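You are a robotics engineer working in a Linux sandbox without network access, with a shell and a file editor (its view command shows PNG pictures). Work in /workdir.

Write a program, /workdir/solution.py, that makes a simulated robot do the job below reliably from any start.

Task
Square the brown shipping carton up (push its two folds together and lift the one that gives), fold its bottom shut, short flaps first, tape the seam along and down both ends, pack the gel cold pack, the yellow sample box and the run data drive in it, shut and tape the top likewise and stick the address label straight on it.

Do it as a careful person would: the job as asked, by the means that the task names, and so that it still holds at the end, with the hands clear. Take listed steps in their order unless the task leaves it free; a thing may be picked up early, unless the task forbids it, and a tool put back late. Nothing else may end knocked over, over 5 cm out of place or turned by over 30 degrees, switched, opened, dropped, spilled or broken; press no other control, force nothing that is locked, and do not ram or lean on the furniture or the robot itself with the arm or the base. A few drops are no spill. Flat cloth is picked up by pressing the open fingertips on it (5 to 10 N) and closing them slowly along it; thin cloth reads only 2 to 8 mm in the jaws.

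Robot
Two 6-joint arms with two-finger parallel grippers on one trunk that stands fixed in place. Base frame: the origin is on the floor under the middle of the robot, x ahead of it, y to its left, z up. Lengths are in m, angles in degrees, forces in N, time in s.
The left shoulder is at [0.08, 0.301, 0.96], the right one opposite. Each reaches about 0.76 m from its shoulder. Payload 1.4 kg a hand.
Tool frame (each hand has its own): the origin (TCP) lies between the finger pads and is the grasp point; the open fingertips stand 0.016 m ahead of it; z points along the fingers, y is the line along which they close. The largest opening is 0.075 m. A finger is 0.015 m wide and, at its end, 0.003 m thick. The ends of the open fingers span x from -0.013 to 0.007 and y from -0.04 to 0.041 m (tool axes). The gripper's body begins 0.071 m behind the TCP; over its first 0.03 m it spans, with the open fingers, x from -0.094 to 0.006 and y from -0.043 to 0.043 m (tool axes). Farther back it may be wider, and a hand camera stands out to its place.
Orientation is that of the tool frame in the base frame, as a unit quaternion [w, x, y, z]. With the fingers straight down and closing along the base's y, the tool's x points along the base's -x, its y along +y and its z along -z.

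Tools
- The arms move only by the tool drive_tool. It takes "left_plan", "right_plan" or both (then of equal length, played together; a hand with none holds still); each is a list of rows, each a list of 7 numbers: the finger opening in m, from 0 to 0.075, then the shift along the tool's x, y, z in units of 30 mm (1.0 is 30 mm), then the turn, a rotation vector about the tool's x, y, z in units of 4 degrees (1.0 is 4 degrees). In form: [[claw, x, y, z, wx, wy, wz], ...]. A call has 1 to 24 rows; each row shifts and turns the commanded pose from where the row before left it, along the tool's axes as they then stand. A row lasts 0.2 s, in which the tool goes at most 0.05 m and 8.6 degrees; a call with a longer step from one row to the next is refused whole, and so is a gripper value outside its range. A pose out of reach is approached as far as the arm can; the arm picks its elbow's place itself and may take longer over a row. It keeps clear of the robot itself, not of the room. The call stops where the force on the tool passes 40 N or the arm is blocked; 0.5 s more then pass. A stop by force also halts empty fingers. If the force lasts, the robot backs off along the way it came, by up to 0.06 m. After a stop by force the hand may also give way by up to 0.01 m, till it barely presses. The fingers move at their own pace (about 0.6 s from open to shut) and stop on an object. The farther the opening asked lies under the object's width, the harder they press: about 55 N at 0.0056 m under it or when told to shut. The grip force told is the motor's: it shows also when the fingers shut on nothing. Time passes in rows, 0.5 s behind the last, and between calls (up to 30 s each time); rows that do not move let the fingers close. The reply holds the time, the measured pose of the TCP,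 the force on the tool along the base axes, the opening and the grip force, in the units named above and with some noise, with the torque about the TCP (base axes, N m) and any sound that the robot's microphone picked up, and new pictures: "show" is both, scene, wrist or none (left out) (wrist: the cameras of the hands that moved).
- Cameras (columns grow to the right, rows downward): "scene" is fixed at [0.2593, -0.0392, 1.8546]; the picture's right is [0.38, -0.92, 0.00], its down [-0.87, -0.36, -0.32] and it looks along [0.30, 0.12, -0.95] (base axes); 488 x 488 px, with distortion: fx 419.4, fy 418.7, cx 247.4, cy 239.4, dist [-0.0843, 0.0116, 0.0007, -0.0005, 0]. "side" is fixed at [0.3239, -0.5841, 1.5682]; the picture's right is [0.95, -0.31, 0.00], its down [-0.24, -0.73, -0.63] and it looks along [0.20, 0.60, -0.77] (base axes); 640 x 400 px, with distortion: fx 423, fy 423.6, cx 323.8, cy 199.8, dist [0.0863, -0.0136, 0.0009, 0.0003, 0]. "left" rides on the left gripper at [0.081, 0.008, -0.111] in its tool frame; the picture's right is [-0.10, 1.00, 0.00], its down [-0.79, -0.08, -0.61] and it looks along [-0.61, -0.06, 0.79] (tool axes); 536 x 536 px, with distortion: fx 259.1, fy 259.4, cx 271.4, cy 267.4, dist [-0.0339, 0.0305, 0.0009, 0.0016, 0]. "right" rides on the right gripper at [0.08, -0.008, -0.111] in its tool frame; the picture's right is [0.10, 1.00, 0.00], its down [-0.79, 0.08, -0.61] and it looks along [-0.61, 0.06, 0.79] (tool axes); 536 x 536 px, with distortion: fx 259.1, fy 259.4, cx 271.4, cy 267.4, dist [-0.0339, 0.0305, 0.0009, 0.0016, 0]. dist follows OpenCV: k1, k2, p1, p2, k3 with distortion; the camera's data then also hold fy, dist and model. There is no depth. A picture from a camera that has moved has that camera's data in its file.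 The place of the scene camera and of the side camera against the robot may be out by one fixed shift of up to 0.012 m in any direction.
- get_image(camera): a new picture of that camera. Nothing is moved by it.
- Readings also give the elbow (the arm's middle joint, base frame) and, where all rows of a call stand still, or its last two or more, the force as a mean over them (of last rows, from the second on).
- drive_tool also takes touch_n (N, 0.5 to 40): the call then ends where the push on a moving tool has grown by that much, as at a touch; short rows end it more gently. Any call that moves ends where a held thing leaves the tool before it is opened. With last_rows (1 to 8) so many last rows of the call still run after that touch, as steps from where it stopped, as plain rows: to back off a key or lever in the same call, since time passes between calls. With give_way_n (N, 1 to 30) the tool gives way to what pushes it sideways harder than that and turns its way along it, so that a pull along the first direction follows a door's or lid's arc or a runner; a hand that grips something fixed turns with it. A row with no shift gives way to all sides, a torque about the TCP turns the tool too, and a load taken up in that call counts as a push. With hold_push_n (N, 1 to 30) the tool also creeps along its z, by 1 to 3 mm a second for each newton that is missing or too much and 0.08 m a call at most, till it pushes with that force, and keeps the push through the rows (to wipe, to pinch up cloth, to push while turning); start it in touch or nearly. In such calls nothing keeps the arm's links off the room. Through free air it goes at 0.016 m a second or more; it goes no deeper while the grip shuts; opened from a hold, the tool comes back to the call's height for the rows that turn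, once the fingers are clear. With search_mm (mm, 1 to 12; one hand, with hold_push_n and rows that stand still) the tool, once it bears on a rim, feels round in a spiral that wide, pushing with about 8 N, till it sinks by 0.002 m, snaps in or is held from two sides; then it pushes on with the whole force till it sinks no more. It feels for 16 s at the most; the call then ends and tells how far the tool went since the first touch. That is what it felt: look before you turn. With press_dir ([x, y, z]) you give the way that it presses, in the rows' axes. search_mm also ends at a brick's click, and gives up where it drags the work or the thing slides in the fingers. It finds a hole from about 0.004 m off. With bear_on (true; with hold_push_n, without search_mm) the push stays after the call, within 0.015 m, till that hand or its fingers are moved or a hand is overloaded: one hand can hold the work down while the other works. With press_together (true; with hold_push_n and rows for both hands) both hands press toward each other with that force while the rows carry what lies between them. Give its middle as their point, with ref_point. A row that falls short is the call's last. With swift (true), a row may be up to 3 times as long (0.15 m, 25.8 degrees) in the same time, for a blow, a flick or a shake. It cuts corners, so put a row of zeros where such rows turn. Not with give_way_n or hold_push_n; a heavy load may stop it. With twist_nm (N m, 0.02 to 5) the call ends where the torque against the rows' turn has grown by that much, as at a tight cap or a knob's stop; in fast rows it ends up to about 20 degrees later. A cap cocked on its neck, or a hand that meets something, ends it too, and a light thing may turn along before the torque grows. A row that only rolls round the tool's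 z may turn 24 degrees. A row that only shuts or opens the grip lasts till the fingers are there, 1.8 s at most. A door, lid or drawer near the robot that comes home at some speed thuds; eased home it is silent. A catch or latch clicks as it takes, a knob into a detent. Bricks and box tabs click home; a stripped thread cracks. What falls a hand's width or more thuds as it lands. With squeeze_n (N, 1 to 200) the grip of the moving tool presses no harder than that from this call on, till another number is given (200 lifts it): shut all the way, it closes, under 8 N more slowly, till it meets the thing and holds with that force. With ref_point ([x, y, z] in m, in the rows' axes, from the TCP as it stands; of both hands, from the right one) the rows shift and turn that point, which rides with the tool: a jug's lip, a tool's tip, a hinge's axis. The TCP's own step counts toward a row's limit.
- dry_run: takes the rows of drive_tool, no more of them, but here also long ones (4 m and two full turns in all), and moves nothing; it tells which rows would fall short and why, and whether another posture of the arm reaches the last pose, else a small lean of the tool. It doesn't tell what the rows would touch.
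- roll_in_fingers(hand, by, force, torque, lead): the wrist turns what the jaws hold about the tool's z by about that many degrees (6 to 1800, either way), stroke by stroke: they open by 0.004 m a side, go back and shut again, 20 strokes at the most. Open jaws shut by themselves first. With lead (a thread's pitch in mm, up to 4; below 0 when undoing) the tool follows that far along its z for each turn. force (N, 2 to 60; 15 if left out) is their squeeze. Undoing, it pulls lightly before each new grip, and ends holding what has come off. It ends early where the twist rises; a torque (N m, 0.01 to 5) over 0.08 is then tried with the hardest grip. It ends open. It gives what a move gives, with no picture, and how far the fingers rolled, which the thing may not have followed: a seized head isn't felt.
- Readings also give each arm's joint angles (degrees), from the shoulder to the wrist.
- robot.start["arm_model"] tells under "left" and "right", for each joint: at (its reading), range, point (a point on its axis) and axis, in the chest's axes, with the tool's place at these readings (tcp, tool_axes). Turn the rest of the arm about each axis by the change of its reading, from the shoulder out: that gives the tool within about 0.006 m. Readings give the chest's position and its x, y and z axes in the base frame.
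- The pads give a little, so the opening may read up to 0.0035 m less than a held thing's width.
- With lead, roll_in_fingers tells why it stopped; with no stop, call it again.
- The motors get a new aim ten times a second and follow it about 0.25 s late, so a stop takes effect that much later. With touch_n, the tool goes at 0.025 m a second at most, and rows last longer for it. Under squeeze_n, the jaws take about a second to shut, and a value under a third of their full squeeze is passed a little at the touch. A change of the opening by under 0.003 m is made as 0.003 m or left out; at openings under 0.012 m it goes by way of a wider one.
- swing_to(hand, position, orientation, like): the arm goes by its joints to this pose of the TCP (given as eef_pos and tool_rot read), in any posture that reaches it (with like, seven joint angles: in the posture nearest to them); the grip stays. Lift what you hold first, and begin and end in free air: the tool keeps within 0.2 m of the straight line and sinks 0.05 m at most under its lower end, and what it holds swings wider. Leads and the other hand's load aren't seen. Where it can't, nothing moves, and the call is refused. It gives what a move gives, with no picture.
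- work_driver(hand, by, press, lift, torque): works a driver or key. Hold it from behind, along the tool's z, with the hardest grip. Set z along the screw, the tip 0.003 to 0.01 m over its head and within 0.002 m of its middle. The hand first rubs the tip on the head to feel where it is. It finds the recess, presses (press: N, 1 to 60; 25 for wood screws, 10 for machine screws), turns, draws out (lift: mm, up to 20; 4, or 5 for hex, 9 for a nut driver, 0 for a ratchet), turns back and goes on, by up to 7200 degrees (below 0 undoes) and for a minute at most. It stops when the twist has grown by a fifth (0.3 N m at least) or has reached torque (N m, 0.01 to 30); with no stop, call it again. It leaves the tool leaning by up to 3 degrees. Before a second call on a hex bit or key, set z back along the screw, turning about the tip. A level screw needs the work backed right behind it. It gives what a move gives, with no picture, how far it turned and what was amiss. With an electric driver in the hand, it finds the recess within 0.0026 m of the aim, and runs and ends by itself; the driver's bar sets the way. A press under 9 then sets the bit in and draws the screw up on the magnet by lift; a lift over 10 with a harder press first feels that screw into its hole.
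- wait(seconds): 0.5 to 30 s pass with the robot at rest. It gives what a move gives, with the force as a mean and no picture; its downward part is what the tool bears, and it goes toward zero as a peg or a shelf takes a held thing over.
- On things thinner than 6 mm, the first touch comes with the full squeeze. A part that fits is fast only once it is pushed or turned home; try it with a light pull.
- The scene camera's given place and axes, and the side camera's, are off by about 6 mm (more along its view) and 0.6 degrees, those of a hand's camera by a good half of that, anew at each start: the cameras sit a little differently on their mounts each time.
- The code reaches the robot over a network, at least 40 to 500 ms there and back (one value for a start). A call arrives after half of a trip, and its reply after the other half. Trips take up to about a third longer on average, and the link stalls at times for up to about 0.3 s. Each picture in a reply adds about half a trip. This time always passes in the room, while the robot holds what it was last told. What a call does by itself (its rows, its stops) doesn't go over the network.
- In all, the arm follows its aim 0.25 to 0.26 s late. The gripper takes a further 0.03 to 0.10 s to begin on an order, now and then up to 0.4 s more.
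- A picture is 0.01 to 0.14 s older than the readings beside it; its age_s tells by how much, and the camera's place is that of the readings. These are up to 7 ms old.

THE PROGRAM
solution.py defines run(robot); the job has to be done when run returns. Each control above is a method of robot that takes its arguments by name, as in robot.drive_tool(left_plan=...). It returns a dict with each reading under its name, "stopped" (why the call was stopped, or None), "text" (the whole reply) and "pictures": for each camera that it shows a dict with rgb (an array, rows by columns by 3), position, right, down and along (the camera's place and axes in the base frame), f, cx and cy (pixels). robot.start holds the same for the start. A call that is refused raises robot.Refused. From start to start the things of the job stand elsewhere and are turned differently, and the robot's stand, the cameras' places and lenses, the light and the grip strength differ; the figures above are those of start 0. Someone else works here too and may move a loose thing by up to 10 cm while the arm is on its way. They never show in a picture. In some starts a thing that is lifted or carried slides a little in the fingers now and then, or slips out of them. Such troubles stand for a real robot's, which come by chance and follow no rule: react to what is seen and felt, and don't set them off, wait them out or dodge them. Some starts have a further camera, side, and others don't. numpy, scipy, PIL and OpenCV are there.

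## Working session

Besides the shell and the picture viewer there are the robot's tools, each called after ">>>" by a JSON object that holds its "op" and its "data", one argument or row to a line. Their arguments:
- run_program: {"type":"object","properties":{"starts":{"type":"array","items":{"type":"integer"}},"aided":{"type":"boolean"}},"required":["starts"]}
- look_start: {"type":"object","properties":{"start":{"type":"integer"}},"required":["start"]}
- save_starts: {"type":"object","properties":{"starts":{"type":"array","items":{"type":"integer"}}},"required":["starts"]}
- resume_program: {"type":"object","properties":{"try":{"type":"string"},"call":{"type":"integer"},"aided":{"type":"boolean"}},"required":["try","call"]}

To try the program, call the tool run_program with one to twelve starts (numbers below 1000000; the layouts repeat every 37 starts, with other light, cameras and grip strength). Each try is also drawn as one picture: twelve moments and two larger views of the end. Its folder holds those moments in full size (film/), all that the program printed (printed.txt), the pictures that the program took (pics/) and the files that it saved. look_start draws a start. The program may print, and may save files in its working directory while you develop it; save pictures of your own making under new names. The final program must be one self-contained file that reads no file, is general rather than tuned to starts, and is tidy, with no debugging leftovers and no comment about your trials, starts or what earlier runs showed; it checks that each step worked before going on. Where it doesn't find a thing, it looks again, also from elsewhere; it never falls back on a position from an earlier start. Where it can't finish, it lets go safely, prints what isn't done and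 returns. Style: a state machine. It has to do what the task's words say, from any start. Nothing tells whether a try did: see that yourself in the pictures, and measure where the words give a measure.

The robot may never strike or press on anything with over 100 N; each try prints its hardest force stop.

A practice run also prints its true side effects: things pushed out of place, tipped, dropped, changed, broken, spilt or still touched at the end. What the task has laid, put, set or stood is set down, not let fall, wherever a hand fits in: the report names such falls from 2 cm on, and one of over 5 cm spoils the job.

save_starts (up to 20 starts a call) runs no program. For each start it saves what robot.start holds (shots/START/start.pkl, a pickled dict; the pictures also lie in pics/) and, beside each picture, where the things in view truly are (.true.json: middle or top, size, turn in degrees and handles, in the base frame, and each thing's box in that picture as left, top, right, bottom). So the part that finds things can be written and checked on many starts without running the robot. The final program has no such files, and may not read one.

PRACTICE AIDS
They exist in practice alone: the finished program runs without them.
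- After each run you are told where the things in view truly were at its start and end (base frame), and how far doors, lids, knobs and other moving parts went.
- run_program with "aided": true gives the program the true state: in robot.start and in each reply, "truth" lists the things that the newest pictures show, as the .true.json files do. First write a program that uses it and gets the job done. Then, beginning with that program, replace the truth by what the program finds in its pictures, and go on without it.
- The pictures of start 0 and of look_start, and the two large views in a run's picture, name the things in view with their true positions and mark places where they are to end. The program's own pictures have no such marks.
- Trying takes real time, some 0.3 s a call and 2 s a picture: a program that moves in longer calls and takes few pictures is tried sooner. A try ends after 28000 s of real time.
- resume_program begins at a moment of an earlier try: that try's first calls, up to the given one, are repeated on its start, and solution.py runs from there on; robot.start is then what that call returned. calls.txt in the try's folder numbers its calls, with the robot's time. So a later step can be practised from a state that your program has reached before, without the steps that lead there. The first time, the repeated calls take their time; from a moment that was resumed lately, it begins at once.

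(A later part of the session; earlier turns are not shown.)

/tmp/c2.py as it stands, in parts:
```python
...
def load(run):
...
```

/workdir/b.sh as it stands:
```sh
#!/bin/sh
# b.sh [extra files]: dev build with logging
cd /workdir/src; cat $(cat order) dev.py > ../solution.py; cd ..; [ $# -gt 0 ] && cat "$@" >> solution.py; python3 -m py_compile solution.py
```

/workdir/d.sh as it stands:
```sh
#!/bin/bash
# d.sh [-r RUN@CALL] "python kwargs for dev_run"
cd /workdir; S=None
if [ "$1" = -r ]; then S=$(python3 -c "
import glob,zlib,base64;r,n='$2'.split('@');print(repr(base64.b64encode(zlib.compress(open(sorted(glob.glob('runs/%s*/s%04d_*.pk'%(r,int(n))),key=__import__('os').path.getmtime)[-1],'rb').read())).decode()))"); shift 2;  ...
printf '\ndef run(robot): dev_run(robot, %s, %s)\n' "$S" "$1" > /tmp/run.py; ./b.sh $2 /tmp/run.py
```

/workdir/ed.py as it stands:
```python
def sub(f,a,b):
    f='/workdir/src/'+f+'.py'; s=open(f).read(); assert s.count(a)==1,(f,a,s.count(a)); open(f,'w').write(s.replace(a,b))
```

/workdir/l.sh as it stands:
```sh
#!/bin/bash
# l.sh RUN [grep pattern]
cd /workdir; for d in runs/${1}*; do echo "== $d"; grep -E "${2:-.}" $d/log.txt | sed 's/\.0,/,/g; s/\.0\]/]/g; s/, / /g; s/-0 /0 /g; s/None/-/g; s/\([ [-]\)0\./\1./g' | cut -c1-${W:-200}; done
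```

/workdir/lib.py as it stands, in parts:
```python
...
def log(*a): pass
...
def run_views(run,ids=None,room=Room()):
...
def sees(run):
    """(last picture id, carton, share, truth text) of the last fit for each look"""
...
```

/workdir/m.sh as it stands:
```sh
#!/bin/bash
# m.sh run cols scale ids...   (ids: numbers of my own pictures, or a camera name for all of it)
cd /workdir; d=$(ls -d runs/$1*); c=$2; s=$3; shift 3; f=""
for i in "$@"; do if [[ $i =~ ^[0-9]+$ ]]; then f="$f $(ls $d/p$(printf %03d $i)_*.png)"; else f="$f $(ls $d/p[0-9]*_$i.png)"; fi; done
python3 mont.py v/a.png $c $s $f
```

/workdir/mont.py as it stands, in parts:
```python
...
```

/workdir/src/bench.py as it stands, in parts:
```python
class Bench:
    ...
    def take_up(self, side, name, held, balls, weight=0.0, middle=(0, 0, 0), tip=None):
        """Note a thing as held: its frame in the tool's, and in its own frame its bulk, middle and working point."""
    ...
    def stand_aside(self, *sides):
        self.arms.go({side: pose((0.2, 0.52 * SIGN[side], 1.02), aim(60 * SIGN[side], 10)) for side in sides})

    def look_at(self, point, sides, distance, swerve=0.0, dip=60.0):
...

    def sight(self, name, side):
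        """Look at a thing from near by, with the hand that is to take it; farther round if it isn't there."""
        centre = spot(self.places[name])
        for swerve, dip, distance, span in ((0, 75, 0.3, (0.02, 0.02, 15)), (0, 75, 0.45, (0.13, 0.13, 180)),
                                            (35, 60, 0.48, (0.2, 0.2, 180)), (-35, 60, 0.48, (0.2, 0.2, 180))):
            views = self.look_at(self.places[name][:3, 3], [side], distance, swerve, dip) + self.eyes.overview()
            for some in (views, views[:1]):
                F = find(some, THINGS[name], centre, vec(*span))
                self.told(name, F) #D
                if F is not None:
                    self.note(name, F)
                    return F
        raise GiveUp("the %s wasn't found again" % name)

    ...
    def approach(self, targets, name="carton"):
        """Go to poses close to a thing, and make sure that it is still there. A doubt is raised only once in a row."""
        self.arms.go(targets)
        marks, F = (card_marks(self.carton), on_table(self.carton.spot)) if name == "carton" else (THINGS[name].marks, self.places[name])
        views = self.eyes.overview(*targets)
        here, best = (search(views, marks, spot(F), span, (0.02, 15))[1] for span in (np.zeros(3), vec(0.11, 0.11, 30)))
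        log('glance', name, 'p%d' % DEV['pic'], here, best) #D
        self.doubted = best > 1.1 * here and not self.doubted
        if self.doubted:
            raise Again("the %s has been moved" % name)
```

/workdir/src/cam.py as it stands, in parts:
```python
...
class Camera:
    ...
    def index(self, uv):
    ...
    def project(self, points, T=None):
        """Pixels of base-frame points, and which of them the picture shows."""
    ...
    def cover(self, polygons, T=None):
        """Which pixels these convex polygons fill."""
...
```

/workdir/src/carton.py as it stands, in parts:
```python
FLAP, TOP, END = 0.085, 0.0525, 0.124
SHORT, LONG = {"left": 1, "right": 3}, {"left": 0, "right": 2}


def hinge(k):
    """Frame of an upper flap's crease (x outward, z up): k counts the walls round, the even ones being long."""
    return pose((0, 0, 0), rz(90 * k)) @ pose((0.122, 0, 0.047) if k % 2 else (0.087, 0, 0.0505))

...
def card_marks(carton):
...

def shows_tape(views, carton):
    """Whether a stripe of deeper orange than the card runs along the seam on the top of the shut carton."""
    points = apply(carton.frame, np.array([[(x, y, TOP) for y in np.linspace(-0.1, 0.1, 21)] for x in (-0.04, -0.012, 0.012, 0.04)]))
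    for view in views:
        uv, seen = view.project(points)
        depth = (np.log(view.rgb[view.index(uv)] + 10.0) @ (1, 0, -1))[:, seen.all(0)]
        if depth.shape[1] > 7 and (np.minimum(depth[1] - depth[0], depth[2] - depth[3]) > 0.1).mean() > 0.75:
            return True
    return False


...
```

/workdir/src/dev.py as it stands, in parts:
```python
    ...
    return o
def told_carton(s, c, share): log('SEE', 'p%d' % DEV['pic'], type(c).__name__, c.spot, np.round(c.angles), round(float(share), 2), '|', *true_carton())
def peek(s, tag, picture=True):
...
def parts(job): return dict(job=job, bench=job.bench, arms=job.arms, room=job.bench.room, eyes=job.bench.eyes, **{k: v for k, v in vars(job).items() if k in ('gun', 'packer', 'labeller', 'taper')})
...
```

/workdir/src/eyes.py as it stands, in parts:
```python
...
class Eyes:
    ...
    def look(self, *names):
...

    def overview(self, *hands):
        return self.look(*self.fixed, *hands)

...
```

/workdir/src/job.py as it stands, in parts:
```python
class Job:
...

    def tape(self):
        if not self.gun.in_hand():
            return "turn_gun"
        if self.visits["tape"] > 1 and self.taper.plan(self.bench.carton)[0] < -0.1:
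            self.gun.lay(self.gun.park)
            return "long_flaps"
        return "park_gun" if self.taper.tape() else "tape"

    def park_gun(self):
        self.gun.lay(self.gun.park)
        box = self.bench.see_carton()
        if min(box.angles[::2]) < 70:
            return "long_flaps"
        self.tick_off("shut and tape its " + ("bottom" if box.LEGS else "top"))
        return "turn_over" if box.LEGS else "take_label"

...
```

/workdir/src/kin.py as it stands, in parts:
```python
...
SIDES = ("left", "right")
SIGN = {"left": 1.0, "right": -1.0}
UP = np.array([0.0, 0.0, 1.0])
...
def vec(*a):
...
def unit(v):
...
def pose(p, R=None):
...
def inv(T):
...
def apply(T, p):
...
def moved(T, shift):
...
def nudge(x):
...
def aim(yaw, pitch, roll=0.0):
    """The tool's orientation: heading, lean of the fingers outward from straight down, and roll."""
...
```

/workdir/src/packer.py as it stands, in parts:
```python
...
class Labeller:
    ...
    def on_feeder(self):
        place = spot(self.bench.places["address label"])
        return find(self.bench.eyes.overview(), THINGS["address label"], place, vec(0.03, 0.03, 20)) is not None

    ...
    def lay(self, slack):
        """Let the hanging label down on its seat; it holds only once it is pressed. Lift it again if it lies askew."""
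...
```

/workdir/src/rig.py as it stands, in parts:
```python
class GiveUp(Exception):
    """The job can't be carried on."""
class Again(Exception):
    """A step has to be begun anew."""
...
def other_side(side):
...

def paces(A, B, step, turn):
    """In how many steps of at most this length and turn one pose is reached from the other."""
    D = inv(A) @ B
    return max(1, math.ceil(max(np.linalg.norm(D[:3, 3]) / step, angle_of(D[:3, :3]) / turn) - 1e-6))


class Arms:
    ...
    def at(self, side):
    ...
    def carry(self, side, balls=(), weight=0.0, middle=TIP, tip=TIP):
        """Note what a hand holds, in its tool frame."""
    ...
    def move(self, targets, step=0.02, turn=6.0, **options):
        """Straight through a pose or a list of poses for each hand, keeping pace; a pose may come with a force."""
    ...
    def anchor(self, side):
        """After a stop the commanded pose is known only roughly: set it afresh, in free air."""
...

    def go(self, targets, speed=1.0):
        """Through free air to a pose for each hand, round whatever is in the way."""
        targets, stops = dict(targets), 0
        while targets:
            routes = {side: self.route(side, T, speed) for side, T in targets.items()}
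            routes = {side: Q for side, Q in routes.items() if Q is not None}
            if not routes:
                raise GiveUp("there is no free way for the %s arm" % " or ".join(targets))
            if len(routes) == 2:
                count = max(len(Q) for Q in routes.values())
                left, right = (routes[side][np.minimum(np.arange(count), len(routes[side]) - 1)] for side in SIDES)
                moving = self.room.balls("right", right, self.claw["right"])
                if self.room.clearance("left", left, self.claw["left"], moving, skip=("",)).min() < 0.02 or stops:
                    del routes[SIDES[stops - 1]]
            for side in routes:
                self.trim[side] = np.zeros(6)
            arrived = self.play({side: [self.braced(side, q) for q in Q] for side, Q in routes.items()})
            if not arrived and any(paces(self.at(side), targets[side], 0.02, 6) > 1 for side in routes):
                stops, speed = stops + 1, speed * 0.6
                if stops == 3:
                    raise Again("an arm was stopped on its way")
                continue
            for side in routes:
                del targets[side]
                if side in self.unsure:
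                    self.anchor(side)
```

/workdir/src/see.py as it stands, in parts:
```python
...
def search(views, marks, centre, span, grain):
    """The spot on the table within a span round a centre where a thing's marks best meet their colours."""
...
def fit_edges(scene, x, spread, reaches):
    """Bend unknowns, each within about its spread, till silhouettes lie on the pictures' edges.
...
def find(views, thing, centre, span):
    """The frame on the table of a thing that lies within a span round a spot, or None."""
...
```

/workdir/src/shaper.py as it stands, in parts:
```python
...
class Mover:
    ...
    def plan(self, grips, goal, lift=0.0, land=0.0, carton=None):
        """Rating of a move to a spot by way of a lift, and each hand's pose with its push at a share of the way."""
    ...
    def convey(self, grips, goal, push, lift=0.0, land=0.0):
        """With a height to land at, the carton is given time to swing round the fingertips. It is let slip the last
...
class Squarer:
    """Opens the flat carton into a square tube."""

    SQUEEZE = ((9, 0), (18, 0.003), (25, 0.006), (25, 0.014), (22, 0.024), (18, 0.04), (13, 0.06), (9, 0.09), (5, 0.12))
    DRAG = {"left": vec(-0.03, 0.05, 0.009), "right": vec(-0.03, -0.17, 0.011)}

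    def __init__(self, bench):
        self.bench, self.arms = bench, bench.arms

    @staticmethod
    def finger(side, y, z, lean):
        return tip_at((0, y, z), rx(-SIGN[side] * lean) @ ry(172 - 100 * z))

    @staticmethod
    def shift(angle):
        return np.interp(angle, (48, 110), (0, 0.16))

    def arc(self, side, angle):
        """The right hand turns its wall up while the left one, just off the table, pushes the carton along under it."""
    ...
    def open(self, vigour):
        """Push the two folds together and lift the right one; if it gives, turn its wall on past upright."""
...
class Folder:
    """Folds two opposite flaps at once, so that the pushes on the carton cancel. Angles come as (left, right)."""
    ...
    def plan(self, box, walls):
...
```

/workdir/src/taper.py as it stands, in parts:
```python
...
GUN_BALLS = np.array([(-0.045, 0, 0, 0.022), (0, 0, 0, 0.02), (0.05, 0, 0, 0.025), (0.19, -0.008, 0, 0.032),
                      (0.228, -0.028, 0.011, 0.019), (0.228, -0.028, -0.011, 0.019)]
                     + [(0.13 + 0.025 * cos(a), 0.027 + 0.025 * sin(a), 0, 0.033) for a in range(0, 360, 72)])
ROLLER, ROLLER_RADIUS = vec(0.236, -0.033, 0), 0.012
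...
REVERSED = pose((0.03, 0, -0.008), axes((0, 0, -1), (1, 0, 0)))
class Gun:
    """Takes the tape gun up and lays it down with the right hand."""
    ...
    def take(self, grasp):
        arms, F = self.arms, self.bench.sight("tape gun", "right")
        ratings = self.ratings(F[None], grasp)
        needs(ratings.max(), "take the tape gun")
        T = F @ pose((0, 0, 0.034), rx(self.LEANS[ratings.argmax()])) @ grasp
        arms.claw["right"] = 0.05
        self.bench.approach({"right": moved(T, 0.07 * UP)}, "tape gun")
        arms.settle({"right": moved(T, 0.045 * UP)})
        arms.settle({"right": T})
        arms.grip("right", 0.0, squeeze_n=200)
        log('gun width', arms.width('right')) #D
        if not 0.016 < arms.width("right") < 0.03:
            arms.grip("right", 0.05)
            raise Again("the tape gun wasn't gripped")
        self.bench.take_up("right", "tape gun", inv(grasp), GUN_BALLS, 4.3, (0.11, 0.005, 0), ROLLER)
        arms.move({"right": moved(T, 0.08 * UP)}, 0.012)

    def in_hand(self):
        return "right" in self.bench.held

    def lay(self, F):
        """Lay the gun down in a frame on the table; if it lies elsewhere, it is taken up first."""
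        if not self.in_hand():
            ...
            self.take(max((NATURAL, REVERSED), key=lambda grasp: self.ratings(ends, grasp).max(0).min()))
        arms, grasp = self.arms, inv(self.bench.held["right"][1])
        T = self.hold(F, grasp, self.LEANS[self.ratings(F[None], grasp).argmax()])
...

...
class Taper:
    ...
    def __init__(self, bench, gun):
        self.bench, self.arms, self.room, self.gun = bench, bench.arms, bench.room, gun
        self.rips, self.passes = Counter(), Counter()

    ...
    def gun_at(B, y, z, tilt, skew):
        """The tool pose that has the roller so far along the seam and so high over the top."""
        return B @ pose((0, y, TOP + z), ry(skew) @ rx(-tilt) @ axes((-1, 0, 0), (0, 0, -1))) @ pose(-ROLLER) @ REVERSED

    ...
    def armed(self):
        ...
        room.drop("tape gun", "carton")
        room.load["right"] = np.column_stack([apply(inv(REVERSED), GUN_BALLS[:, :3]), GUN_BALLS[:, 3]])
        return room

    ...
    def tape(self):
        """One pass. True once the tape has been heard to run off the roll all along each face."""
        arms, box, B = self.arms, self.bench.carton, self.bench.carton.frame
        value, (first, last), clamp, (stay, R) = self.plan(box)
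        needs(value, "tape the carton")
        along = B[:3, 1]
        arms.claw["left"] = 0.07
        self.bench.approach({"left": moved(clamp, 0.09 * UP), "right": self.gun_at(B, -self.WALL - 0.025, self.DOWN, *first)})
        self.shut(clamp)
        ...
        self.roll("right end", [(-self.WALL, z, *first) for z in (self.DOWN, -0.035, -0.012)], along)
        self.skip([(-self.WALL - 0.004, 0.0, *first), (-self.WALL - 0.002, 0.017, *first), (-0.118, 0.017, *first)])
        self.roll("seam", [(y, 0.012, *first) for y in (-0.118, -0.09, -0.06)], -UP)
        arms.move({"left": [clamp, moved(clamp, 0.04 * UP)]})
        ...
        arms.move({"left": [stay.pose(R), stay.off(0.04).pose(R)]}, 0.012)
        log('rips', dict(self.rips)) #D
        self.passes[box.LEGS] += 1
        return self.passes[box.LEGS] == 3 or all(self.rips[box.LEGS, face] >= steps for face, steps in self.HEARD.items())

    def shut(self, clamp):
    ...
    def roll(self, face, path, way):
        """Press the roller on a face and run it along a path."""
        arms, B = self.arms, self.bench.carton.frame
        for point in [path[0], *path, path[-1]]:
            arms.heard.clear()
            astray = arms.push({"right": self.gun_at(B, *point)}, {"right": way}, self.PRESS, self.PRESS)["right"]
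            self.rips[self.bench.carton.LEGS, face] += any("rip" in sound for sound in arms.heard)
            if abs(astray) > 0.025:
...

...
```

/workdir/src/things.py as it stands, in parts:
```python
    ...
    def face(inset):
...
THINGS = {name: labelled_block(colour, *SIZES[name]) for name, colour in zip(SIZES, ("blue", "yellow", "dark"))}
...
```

```bash
cd /workdir && for s in 39 43 49; do python3 - <<E
import pickle,glob
for n in ('scene','side'):
    f=sorted(glob.glob('runs/077_start$s/p*_%s.pkl'%n))
    if f: print($s,n,pickle.load(open(f[0],'rb'))['position'])
E
done; python3 -c "
import cv2
a=cv2.imread('runs/077_start39/film.png'); cv2.imwrite('v/a.png',a[600:])"
```

```text
39 scene [-0.117  -1.0963  1.2295]
39 side [ 1.189  -0.0778  1.5763]
43 scene [ 0.1613 -0.9055  1.1051]
43 side [0.6319 0.7035 1.6195]
49 scene [0.4858 0.7627 1.2671]
49 side [1.0792 0.252  1.4442]
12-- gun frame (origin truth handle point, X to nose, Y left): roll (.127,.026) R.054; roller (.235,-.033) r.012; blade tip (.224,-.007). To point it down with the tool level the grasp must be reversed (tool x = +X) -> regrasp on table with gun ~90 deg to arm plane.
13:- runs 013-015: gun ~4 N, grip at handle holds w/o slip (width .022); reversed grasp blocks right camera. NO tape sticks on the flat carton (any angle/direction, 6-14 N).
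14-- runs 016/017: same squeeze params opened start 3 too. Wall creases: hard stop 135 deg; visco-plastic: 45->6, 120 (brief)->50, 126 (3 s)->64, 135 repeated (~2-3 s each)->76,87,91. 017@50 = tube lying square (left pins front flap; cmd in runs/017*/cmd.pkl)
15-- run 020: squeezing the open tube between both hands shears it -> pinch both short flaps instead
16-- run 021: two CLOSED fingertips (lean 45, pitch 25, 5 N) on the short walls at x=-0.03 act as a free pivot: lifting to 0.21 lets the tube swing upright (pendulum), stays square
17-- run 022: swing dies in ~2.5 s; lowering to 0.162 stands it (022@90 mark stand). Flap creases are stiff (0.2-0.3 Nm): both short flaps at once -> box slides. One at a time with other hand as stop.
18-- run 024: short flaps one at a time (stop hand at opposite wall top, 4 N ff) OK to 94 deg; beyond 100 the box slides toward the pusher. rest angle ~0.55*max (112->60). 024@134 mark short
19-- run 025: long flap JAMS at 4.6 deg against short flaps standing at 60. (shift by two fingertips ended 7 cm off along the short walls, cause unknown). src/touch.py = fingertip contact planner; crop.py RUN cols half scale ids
--
```

View /workdir/v/a.png

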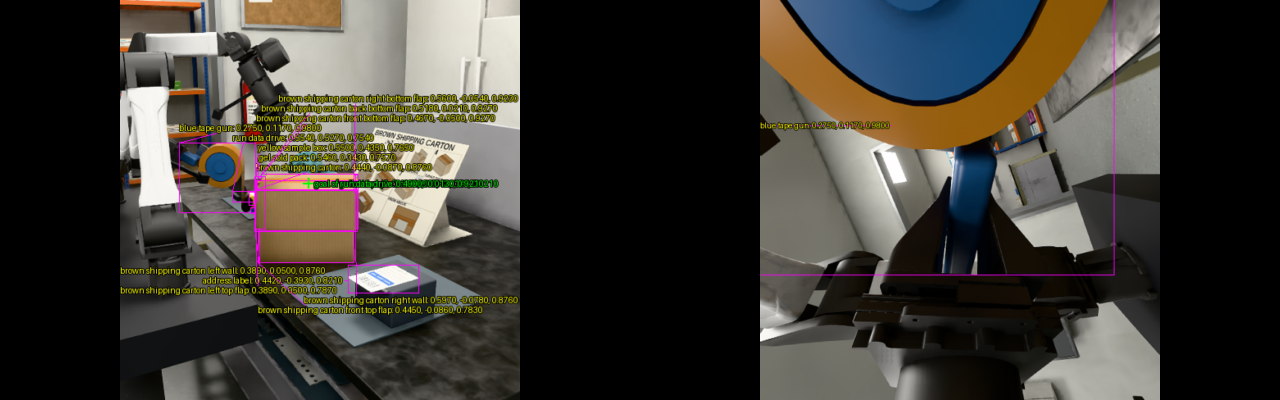

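```bash
cd /workdir && W=130 ./l.sh 077_start43 | sed -n '/STATE pack/,/STATE long/p' | grep -v "^item\|rating\|station" | head -50; ./m.sh 077_start43 5 0.55 153 154 155 164 169
```

```text
STATE pack #417 sim 742 real 1534 cpu 25
find gel cold pack p144 [.528 .338 8.207] err [2 2 -1] .58 .63 True
glance gel cold pack p147 .505 .522
pick gel cold pack .486 [0 0 -1] width .056
glance carton p150 .862 .913
STATE pack #446 sim 790 real 1597 cpu 26
!! find yellow sample box p155 [.525 .431 4.695] err [2 4 -0] .5 .51 False
find yellow sample box p155 [.525 .431 5.086] err [2 4 0] .78 .99 True
glance yellow sample box p158 .455 .471
pick yellow sample box 1.0 [.174 0 -.985] width .056
glance carton p161 .875 .904
STATE pack #478 sim 836 real 1664 cpu 28
!! find run data drive p166 [.523 .524 1.499] err [4 5 -1] .53 .3 False
find run data drive p166 [.524 .524 1.5] err [5 5 -0] .84 .68 True
glance run data drive p169 .47 .501
pick run data drive .562 [.174 0 -.985] width .0
!! again the run data drive wasn't gripped
STATE recover #495 sim 862 real 1698 cpu 30
SEE p173 Upright [.443 .084 28.566] [2 -1 2 3] .72 | in [.439 .086 .748 29] tilt 90 wall 88 b [90 90 - 90] t [0 0 1 0]
STATE pack #501 sim 869 real 1708 cpu 30
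!! find run data drive p176 [.516 .468 .405] err [3 3 0] .46 .37 False
find run data drive p176 [.517 .468 .462] err [4 3 0] .77 .74 True
glance run data drive p179 .505 .515
pick run data drive 1.0 [.174 0 -.985] width .054
glance carton p182 .859 .901
STATE short_flaps #530 sim 916 real 1771 cpu 31
glance carton p188 .929 .94
reached [111.273 162.355]
SEE p192 Upright [.445 .074 29.035] [2 65 3 95] .77 | in [.439 .086 .748 29] tilt 90 wall 88 b [90 90 - 90] t [66 92 0 0]
STATE short_flaps #567 sim 962 real 1853 cpu 32
glance carton p195 .897 .908
in [.439 .086 .748 29] tilt 90 wall 88 b [- 90 90 90] t [66 91 0 0]
glance carton p202 .835 .887
reached [158.969 116.609]
SEE p206 Upright [.444 .075 28.796] [2 90 3 67] .73 | in [.439 .086 .748 29] tilt 90 wall 88 b [90 90 - 90] t [90 92 0 0]
STATE long_flaps #602 sim 1012 real 1945 cpu 34
```

View /workdir/v/a.png

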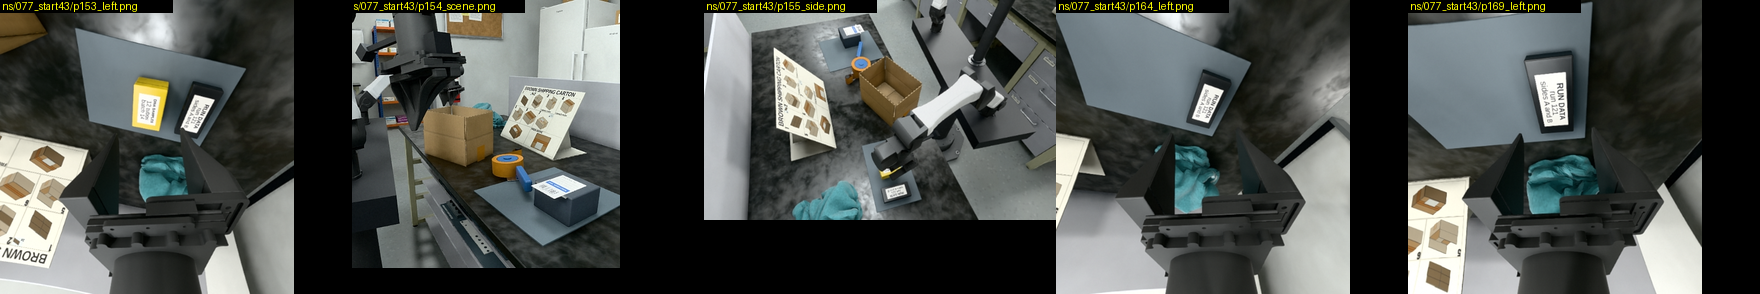

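```bash
cd /workdir && cat > /tmp/e.py <<'E'
from ed import sub
s=open('src/carton.py').read()
i=s.index('def shows_tape')
open('src/carton.py','w').write(s[:i]+'''def shows_tape(views, carton, face="seam"):
    """Whether a stripe of deeper orange than the card runs along the seam of the shut carton, or down one of its ends."""
    start, end, normal = TAPED[face]
    points = apply(carton.frame, np.linspace(start, end, 20) + np.outer((-0.04, -0.012, 0.012, 0.04), (1, 0, 0))[:, None])
    for view in views:
        uv, seen = view.project(points)
        depth = (np.log(view.rgb[view.index(uv)] + 10.0) @ (1, 0, -1))[:, seen.all(0)]
        if depth.shape[1] > 11 and unit(apply(inv(carton.frame), view.T[:3, 3]) - start) @ normal > 0.15:
            log('  tape', face, view.name, ''.join(str(int(np.clip(v * 20, 0, 9))) for v in np.minimum(depth[1] - depth[0], depth[2] - depth[3]))) #D
            if (np.minimum(depth[1] - depth[0], depth[2] - depth[3]) > 0.1).mean() > 0.75:
                return True
    return False


def find_carton(views, guess, span=None):
    """A guess at the carton fitted to the pictures, and the share of its outline that they bear out."""
    def shaped(x):
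        return guess._replace(spot=x[:3], angles=x[3:-1])

    def scene(x):
        F, askew = shaped(x).frame, np.eye(4)
        askew[1, 0] = x[-1] * (guess.HEIGHT > 0)
        polygons = apply(F @ askew @ inv(F), shaped(x).polygons())
        return [(view, view.T, "card", polygons) for view in views]

    start = guess.spot if span is None else search(views, card_marks(guess), guess.spot, span, (0.025, 12))[0]
    x, _, share = fit_edges(scene, np.r_[start, guess.angles, 0], [0.02, 0.02, 8, *[8] * len(guess.angles), 0.05], (28, 16, 9, 5, 4))
    find_carton.askew = x[-1] #D
    return shaped(x), share
''')
sub('carton','''SHORT, LONG = {"left": 1, "right": 3}, {"left": 0, "right": 2}
''','''SHORT, LONG = {"left": 1, "right": 3}, {"left": 0, "right": 2}

# Where tape has to lie on each face of the standing carton: from, to, and the face's normal.
TAPED = {"seam": ((0, -0.115, TOP), (0, 0.115, TOP), UP)}
TAPED.update({side + " end": ((0, y * END, TOP - 0.008), (0, y * END, TOP - 0.045), (0, y, 0)) for side, y in SIGN.items()})
''')
sub('taper','''        self.bench.take_up("right", "tape gun", inv(grasp), GUN_BALLS, 4.3, (0.11, 0.005, 0), ROLLER)
        arms.move({"right": moved(T, 0.08 * UP)}, 0.012)

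    def in_hand(self):
        return "right" in self.bench.held
''','''        self.note_grasp(grasp)
        arms.move({"right": moved(T, 0.08 * UP)}, 0.012)

    def in_hand(self):
        return "right" in self.bench.held

    def grasp(self):
        return inv(self.bench.held["right"][1]) if self.in_hand() else REVERSED

    def note_grasp(self, grasp):
        self.bench.take_up("right", "tape gun", inv(grasp), GUN_BALLS, 4.3, (0.11, 0.005, 0), ROLLER)

    def measure(self):
        """See by the hub of its roll how the gun, held the other way round, has shifted and swung in the fingers."""
        self.arms.carry("right")
        view, T, (colour, hub) = self.bench.eyes.look("right")[0], self.arms.at("right"), THINGS["tape gun"].parts[0]
        hub = apply(inv(self.grasp()), hub - 0.034 * UP)
        x, _, share = fit_edges(lambda x: [(view, view.T, colour, apply(T @ nudge(x), hub))],
                                np.zeros(6), (0.008, 0.001, 0.002, 0.5, 6, 0.5), (60, 40, 25, 12, 6, 4, 3))
        if np.abs(x / vec(.002, .002, .002, 1, 1, 1)).max() > 1 or share < 0.9: log('gun shift', (x[:3] * 1000).round(), x[3:].round(1), share) #D
        self.note_grasp(self.grasp() @ inv(nudge(x * (share > 0.7))))
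''')
sub('taper','''        arms, grasp = self.arms, inv(self.bench.held["right"][1])''','''        arms, grasp = self.arms, self.grasp()''')
sub('taper','''    @staticmethod
    def gun_at(B, y, z, tilt, skew):''','''    def gun_at(self, B, y, z, tilt, skew):''')
sub('taper','''pose(-ROLLER) @ REVERSED''','''pose(-ROLLER) @ self.gun.grasp()''')
sub('taper','''apply(inv(REVERSED), GUN_BALLS[:, :3])''','''apply(inv(self.gun.grasp()), GUN_BALLS[:, :3])''')
sub('taper','''        """One pass. True once the tape has been heard to run off the roll all along each face."""
''','''        self.gun.measure()
''')
sub('taper','''        self.passes[box.LEGS] += 1
        return self.passes[box.LEGS] == 3 or all(self.rips[box.LEGS, face] >= steps for face, steps in self.HEARD.items())
''','''
    def holds(self):
        """Whether on each face tape is seen to lie, or else was heard to run off the roll all along it."""
        bench, box = self.bench, self.bench.carton
        for side in SIDES:
            if not shows_tape(bench.views, box, side + " end"):
                bench.views += bench.look_at(apply(box.frame, TAPED[side + " end"][1]), [side], 0.3, 35 - 45 * SIGN[side], 25)
        return all(shows_tape(bench.views, box, face) or self.rips[face] >= steps for face, steps in self.HEARD.items())
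''')
sub('taper','''        self.rips, self.passes = Counter(), Counter()''','''        self.rips = Counter()''')
sub('taper','''        along = B[:3, 1]
''','''        along, self.rips = B[:3, 1], Counter()
''')
sub('taper','''self.rips[self.bench.carton.LEGS, face] +=''','''DEV.setdefault('roll', []).append('%d%s' % (astray * 1000, '*' * ' '.join(arms.heard).count('rip') + '!' * ' '.join(arms.heard).count('snap'))) #D
            self.rips[face] +=''')
sub('taper','''        arms, B = self.arms, self.bench.carton.frame
        for point in''','''        arms, B = self.arms, self.bench.carton.frame
        self.gun.measure()
        DEV.setdefault('roll', []).append('|') #D
        for point in''')
sub('taper',"log('rips', dict(self.rips)) #D","log('rips', dict(self.rips), *DEV.pop('roll'), first, last) #D")
sub('taper','(-0.118, 0.017, *first)','(-0.114, 0.017, *first)')
sub('taper','(-0.118, -0.09, -0.06)','(-0.114, -0.09, -0.06)')
sub('job','''        if self.visits["tape"] > 1 and self.taper.plan(self.bench.carton)[0] < -0.1:
            self.gun.lay(self.gun.park)
            return "long_flaps"
        return "park_gun" if self.taper.tape() else "tape"''','''        self.gun.measure()
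        if self.taper.plan(self.bench.carton)[0] < -0.05 * self.visits["tape"]:
            self.gun.lay(self.gun.park)
            return "long_flaps"
        self.taper.tape()
        return "park_gun"''')
sub('taper','''    def tape(self):
        self.gun.measure()
''','''    def tape(self):
''')
sub('job','''        if min(box.angles[::2]) < 70:''','''        if min(box.angles[::2]) < 70 or not self.taper.holds():''')
sub('rig','''def paces(''','''def aside(side):
    return pose((0.2, 0.52 * SIGN[side], 1.02), aim(60 * SIGN[side], 10))


def paces(''')
sub('bench','''{side: pose((0.2, 0.52 * SIGN[side], 1.02), aim(60 * SIGN[side], 10)) for side in sides}''','''{side: aside(side) for side in sides}''')
sub('rig','''    def go(self, targets, speed=1.0):
        """Through free air to a pose for each hand, round whatever is in the way."""
        targets''','''    def go(self, targets, speed=1.0):
        """Through free air to a pose for each hand, round whatever is in the way; an arm makes way for the other."""
        stuck = self.travel(targets, speed)
        if stuck:
            log('!! making way for', stuck) #D
            other = other_side(stuck)
            if any(self.travel(some, speed) for some in ({other: aside(other)}, {stuck: targets[stuck]}, targets)):
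                raise Again("there is no free way for the %s arm" % stuck)

    def travel(self, targets, speed):
        """Gives an arm for which there is no way, if any."""
        targets''')
sub('rig','''raise GiveUp("there is no free way for the %s arm" % " or ".join(targets))''','''return min(targets)''')
sub('rig','''                    self.anchor(side)
''','''                    self.anchor(side)
        return None
''')
sub('bench','''    def sight(self, name, side):''','''    def overview_of(self, name):
        """The fixed cameras' pictures, with the carton masked out where it stands before a thing."""
        views = self.eyes.overview()
        for view in views:
            if np.linalg.norm((view.T - self.carton.frame)[:3, 3]) < np.linalg.norm((view.T - self.places.get(name, view.T))[:3, 3]):
                view.clear &= ~view.cover(self.carton.polygons())
        return views

    def sight(self, name, side):''')
sub('bench','''distance, swerve, dip) + self.eyes.overview()
            for some''','''distance, swerve, dip) + self.overview_of(name)
            for some''')
sub('bench','''views = self.eyes.overview(*targets)''','''views = self.overview_of(name) + self.eyes.look(*targets)''')
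sub('eyes','''    def overview(self, *hands):
        return self.look(*self.fixed, *hands)''','''    def overview(self):
        return self.look(*self.fixed)''')
sub('packer','''find(self.bench.eyes.overview(), THINGS["address label"]''','''find(self.bench.overview_of("address label"), THINGS["address label"]''')
sub('dev',"round(float(share), 2), '|'","round(float(share), 2), 'sk', round(find_carton.askew * 57), '|'")
E
PYTHONPATH=. python3 /tmp/e.py; cat > /tmp/t.py <<'E'
from lib import *
import lib
lib.log=print
for run in ('077_start46','077_start49','077_start43'):
    for i,c,share,txt in sees(run):
        if not c.HEIGHT or share<.4: continue
        V=run_views(run,range(i-3,i+1)); V=[v for v in V if v.d['n']>V[-1].d['n']-4]
        c2,s2=find_carton(V,c); print(run,i,share,'->',round(s2,2),c2.spot,round(find_carton.askew*57),np.round(c2.angles),txt[:40])
        if min(c2.angles)>70: print([shows_tape(V,c2,f) for f in TAPED])
E
./p /tmp/t.py
```

```text
077_start46 53 0.57 -> 0.7 [ 0.409 -0.072 14.765] -4 [ 2.  2. -1.  1.]  in [0.405, -0.063, 0.921, 13.0] tilt 90
077_start49 53 0.63 -> 0.7 [ 0.419 -0.034 14.779] -3 [ 1.  1.  4. -2.]  in [0.418, -0.03, 0.921, 14.0] tilt 90 
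077_start49 61 0.72 -> 0.74 [ 0.419 -0.035 14.393] -2 [-2. 92.  1. 93.]  in [0.418, -0.032, 0.921, 13.0] tilt 90
077_start49 69 0.75 -> 0.79 [ 0.39  -0.101 46.753] -2 [ 1. 93. -1. 92.]  in [0.384, -0.1, 0.921, 47.0] tilt 90 w
077_start49 77 0.75 -> 0.77 [ 0.394 -0.099 44.371] -2 [51. 93. 51. 92.]  in [0.384, -0.1, 0.921, 47.0] tilt 90 w
077_start49 97 0.79 -> 0.78 [ 0.389 -0.1   45.114] 0 [85. 83. 87. 84.]  in [0.386, -0.099, 0.921, 46.0] tilt 90
  tape seam left 99999999999999999990
  tape left end left 99999999999999999999
[True, True, False]
077_start49 105 0.76 -> 0.76 [ 0.389 -0.09  41.296] 0 [85. 84. 85. 84.]  in [0.387, -0.088, 0.921, 42.0] tilt 90
  tape seam left 98999999999999999996
  tape left end left 99999999999999999999
[True, True, False]
077_start49 113 0.66 -> 0.72 [ 0.404  0.025 22.097] 2 [1. 1. 3. 0.]  in [0.401, 0.025, 0.748, 22.0] tilt 90 
077_start49 121 0.76 -> 0.8 [ 0.398  0.037 25.389] 2 [ 2. -0.  2.  0.]  in [0.401, 0.025, 0.748, 22.0] tilt 90 
077_start49 162 0.84 -> 0.91 [ 0.399  0.037 25.061] 2 [ 2. 62.  3. 95.]  in [0.394, 0.039, 0.748, 25.0] tilt 90 
077_start49 176 0.81 -> 0.88 [ 0.399  0.037 25.049] 2 [ 3. 92.  2. 67.]  in [0.394, 0.039, 0.748, 25.0] tilt 90 
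077_start49 184 0.77 -> 0.84 [ 0.453 -0.005 56.261] 1 [ 3. 87.  1. 66.]  in [0.394, 0.039, 0.748, 25.0] tilt 90 
077_start49 192 0.82 -> 0.9 [ 0.454 -0.005 56.14 ] 2 [48. 87. 48. 81.]  in [0.394, 0.039, 0.748, 25.0] tilt 90 
077_start49 206 0.83 -> 0.91 [ 0.453 -0.005 56.239] 2 [88. 82. 86. 86.]  in [0.394, 0.039, 0.748, 25.0] tilt 90 
  tape seam left 99999999999999999998
  tape left end left 99999999999999999999
  tape right end side 99999999999999999999
[True, True, True]
077_start49 214 0.88 -> 0.9 [ 0.447  0.025 44.806] 2 [86. 85. 85. 85.]  in [0.394, 0.039, 0.748, 25.0] tilt 90 
  tape seam left 79999999999999999883
  tape left end left 99999999999999999999
  tape right end side 04999999999999999999
[True, True, True]
077_start43 53 0.83 -> 0.89 [ 0.438 -0.007  7.29 ] -2 [2. 1. 0. 0.]  in [0.435, -0.006, 0.921, 7.0] tilt 90 
077_start43 61 0.84 -> 0.9 [ 0.439 -0.008  7.249] -2 [ 2. 97.  1. 98.]  in [0.436, -0.004, 0.921, 7.0] tilt 90 
077_start43 69 0.83 -> 0.88 [ 0.472 -0.029 58.174] -1 [ 2. 96. -1. 98.]  in [0.467, -0.028, 0.921, 58.0] tilt 90
077_start43 77 0.86 -> 0.89 [ 0.471 -0.03  57.6  ] -1 [50. 96. 52. 98.]  in [0.467, -0.028, 0.921, 58.0] tilt 90
077_start43 96 0.84 -> 0.86 [ 0.452 -0.008 49.582] -1 [48. 96. 53. 99.]  in [0.449, -0.005, 0.921, 50.0] tilt 90
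077_start43 104 0.83 -> 0.83 [ 0.481  0.013 60.285] -1 [49. 96. 51. 99.]  in [0.476, 0.013, 0.921, 61.0] tilt 90 
077_start43 117 0.91 -> 0.9 [ 0.464  0.021 59.652] 0 [89. 83. 89. 84.]  in [0.459, 0.023, 0.921, 61.0] tilt 90 
  tape seam left 97000000000000000000
  tape seam scene 63000000000000000000
  tape seam side 82000000000000000000
  tape left end left 00000000000000000000
[False, False, False]
077_start43 125 0.84 -> 0.84 [ 0.466  0.018 59.889] -1 [88. 83. 87. 83.]  in [0.462, 0.021, 0.921, 61.0] tilt 90 
  tape seam left 99999999999999999999
  tape left end left 99999999999999999999
[True, True, False]
077_start43 133 0.8 -> 0.81 [ 0.44   0.042 41.255] -1 [87. 84. 87. 84.]  in [0.437, 0.043, 0.921, 42.0] tilt 90 
  tape seam left 99999999999999999994
  tape left end left 99999999999999999999
  tape right end scene 99999999999999999988
[True, True, True]
077_start43 141 0.68 -> 0.78 [ 0.441  0.081 28.1  ] 3 [-0. -0.  2.  1.]  in [0.436, 0.045, 0.921, 42.0] tilt 90 
077_start43 173 0.72 -> 0.8 [ 0.441  0.083 28.691] 3 [1. 1. 2. 1.]  in [0.439, 0.086, 0.748, 29.0] tilt 90 
077_start43 192 0.77 -> 0.87 [ 0.444  0.073 28.482] 2 [ 2. 66.  2. 96.]  in [0.439, 0.086, 0.748, 29.0] tilt 90 
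077_start43 206 0.73 -> 0.85 [ 0.443  0.074 28.892] 3 [ 2. 91.  3. 67.]  in [0.439, 0.086, 0.748, 29.0] tilt 90 
077_start43 214 0.79 -> 0.86 [ 0.443  0.071 53.637] 2 [ 2. 89.  2. 68.]  in [0.439, 0.086, 0.748, 29.0] tilt 90 
077_start43 222 0.84 -> 0.87 [ 0.438  0.072 66.514] 2 [ 3. 90.  1. 71.]  in [0.439, 0.086, 0.748, 29.0] tilt 90 
077_start43 230 0.82 -> 0.86 [ 0.438  0.072 66.652] 2 [ 2. 90.  1. 72.]  in [0.439, 0.086, 0.748, 29.0] tilt 90 
077_start43 238 0.83 -> 0.86 [ 0.438  0.071 66.729] 2 [ 2. 90.  2. 75.]  in [0.439, 0.086, 0.748, 29.0] tilt 90 
077_start43 246 0.85 -> 0.89 [ 0.438  0.07  66.45 ] 2 [52. 89. 50. 74.]  in [0.439, 0.086, 0.748, 29.0] tilt 90 
077_start43 254 0.82 -> 0.83 [ 0.44   0.044 66.514] 2 [53. 90. 49. 66.]  in [0.439, 0.086, 0.748, 29.0] tilt 90 
```

```bash
cd /workdir && cat > /tmp/e.py <<'E'
from ed import sub
sub('carton','''or down one of its ends."""
    start, end, normal = TAPED[face]''','''or down one of its ends.
    None if no picture shows that face."""
    (start, end, normal), shares = TAPED[face], []''')
sub('carton','''            log('  tape', face, view.name, ''.join(str(int(np.clip(v * 20, 0, 9))) for v in np.minimum(depth[1] - depth[0], depth[2] - depth[3]))) #D
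            if (np.minimum(depth[1] - depth[0], depth[2] - depth[3]) > 0.1).mean() > 0.75:
                return True
    return False''','''            shares.append((np.minimum(depth[1] - depth[0], depth[2] - depth[3]) > 0.1).mean())
    shows_tape.last = np.round(shares, 2) #D
    return max(shares) > 0.82 if shares else None''')
sub('taper','''        """Whether on each face tape is seen to lie, or else was heard to run off the roll all along it."""''','''        """Whether tape is seen on each face; on one that can't be seen, it must have been heard to run off the roll."""''')
sub('taper','''        return all(shows_tape(bench.views, box, face) or self.rips[face] >= steps for face, steps in self.HEARD.items())''','''        seen = {face: shows_tape(bench.views, box, face) for face in TAPED}
        log('tape seen', *[(shows_tape(bench.views, box, face), shows_tape.last)[1] for face in TAPED]) #D
        return all(self.rips[face] >= self.HEARD[face] if seen[face] is None else seen[face] for face in TAPED)''')
E
PYTHONPATH=. python3 /tmp/e.py; W=130 ./l.sh 077_start43 | sed -n '/STATE long_flaps #602/,/STATE take_gun/p' | grep -v "glance" | cut -d'|' -f1;  W=130 ./l.sh 077 "station|rating tape|^park" | tr '\n' ';'
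```

```text
STATE long_flaps #602 sim 1012 real 1945 cpu 34
station [.44 .07 72] .9
rating move the carton .792
SEE p214 Upright [.446 .073 55.431] [2 90 -1 68] .79 
rating move the carton 1.0
SEE p222 Upright [.439 .072 67.355] [3 91 0 71] .84 
rating move the carton 1.0
SEE p230 Upright [.439 .071 67.498] [2 90 1 72] .82 
rating move the carton 1.0
SEE p238 Upright [.439 .07 67.559] [2 91 1 75] .83 
rating fold the flaps 1.0
reached [85.496 84.241]
SEE p246 Upright [.439 .07 66.853] [53 88 50 74] .85 
STATE long_flaps #706 sim 1180 real 2196 cpu 40
station [.44 .04 66] .9
rating move the carton 1.0
SEE p254 Upright [.441 .043 67.216] [53 90 49 67] .82 
STATE turn_gun #724 sim 1213 real 2243 cpu 42
STATE take_gun #724 sim 1213 real 2243 cpu 42
== runs/077_start38;station [.47 .01 25] 1.0;station [.44 .01 20] 2.087;station [.43 -.03 54] .801;station [.43 -.03 57] .96;park [.61 -.204 -73.496] .664 .248;rating tape the carton 1.0;rating tape the carton 1.0;rating tape the carton 1.0;rating tape the carton 1.0;== runs/077_start39;station [.48 0 15] .9;station [.46 0 15] 1.923;station [.49 -.02 57] .9;station [.49 -.02 57] .9;park [.589 -.26 -73.797] .739 .198;rating tape the carton .9;rating tape the carton .9;== runs/077_start40;station [.47 .07 5] .8;station [.45 .08 5] 2.054;station [.43 .02 60] 1.0;station [.44 .02 60] .95;park [.534 -.281 -78.364] 1.0 .14;rating tape the carton .95;rating tape the carton .95;rating tape the carton .95;== runs/077_start43;station [.46 -.02 10] .98;station [.44 -.01 5] 2.054;station [.47 -.03 57] .95;station [.47 -.03 57] .95;park [.511 -.328 71.615] .947 .339;rating tape the carton .95;station [.48 .01 60] .9;rating tape the carton .9;rating tape the carton .566;station [.44 .04 40] 1.0;station [.42 .07 30] .795;station [.44 .08 30] .795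;station [.44 .08 30] .795;station [.44 .08 30] .795;station [.44 .08 30] .795;station [.44 .08 30] 1.231;station [.44 .07 30] 1.122;station [.44 .07 72] .9;station [.44 .04 66] .9;rating tape the carton .9;rating tape the carton .9;== runs/077_start46;station [.42 -.08 15] .98;station [.41 -.08 15] 1.427;== runs/077_start49;station [.44 -.04 15] .98;station [.42 -.04 15] 1.561;station [.39 -.1 45] .843;station [.39 -.1 45] .843;park [.511 -.358 -88.929] .979 .2;rating tape the carton .897;station [.39 -.09 40] 1.0;station [.38 .01 25] .795;station [.4 .04 25] .795;station [.4 .04 25] .795;station [.4 .04 25] .795;station [.4 .04 25] 1.598;station [.4 .04 25] 1.522;station [.45 -.01 57] .889;station [.45 -.01 57] .889;rating tape the carton .717;station [.45 .03 45] .81;
```

```bash
cd /workdir && cat > /tmp/e.py <<'E'
from ed import sub
sub('shaper','''        self.convey(grips, goal, 6.5, lift)
''','''        lag = 0 if lift else 0.004 / (np.linalg.norm((goal - carton.spot) * (1, 1, 0.0015)) + 0.001)
        self.convey(grips, goal + lag * (goal - carton.spot), 6.5, lift)
''')
E
PYTHONPATH=. python3 /tmp/e.py; ./d.sh "again=4, most=5"
```

```text
(no output)
```

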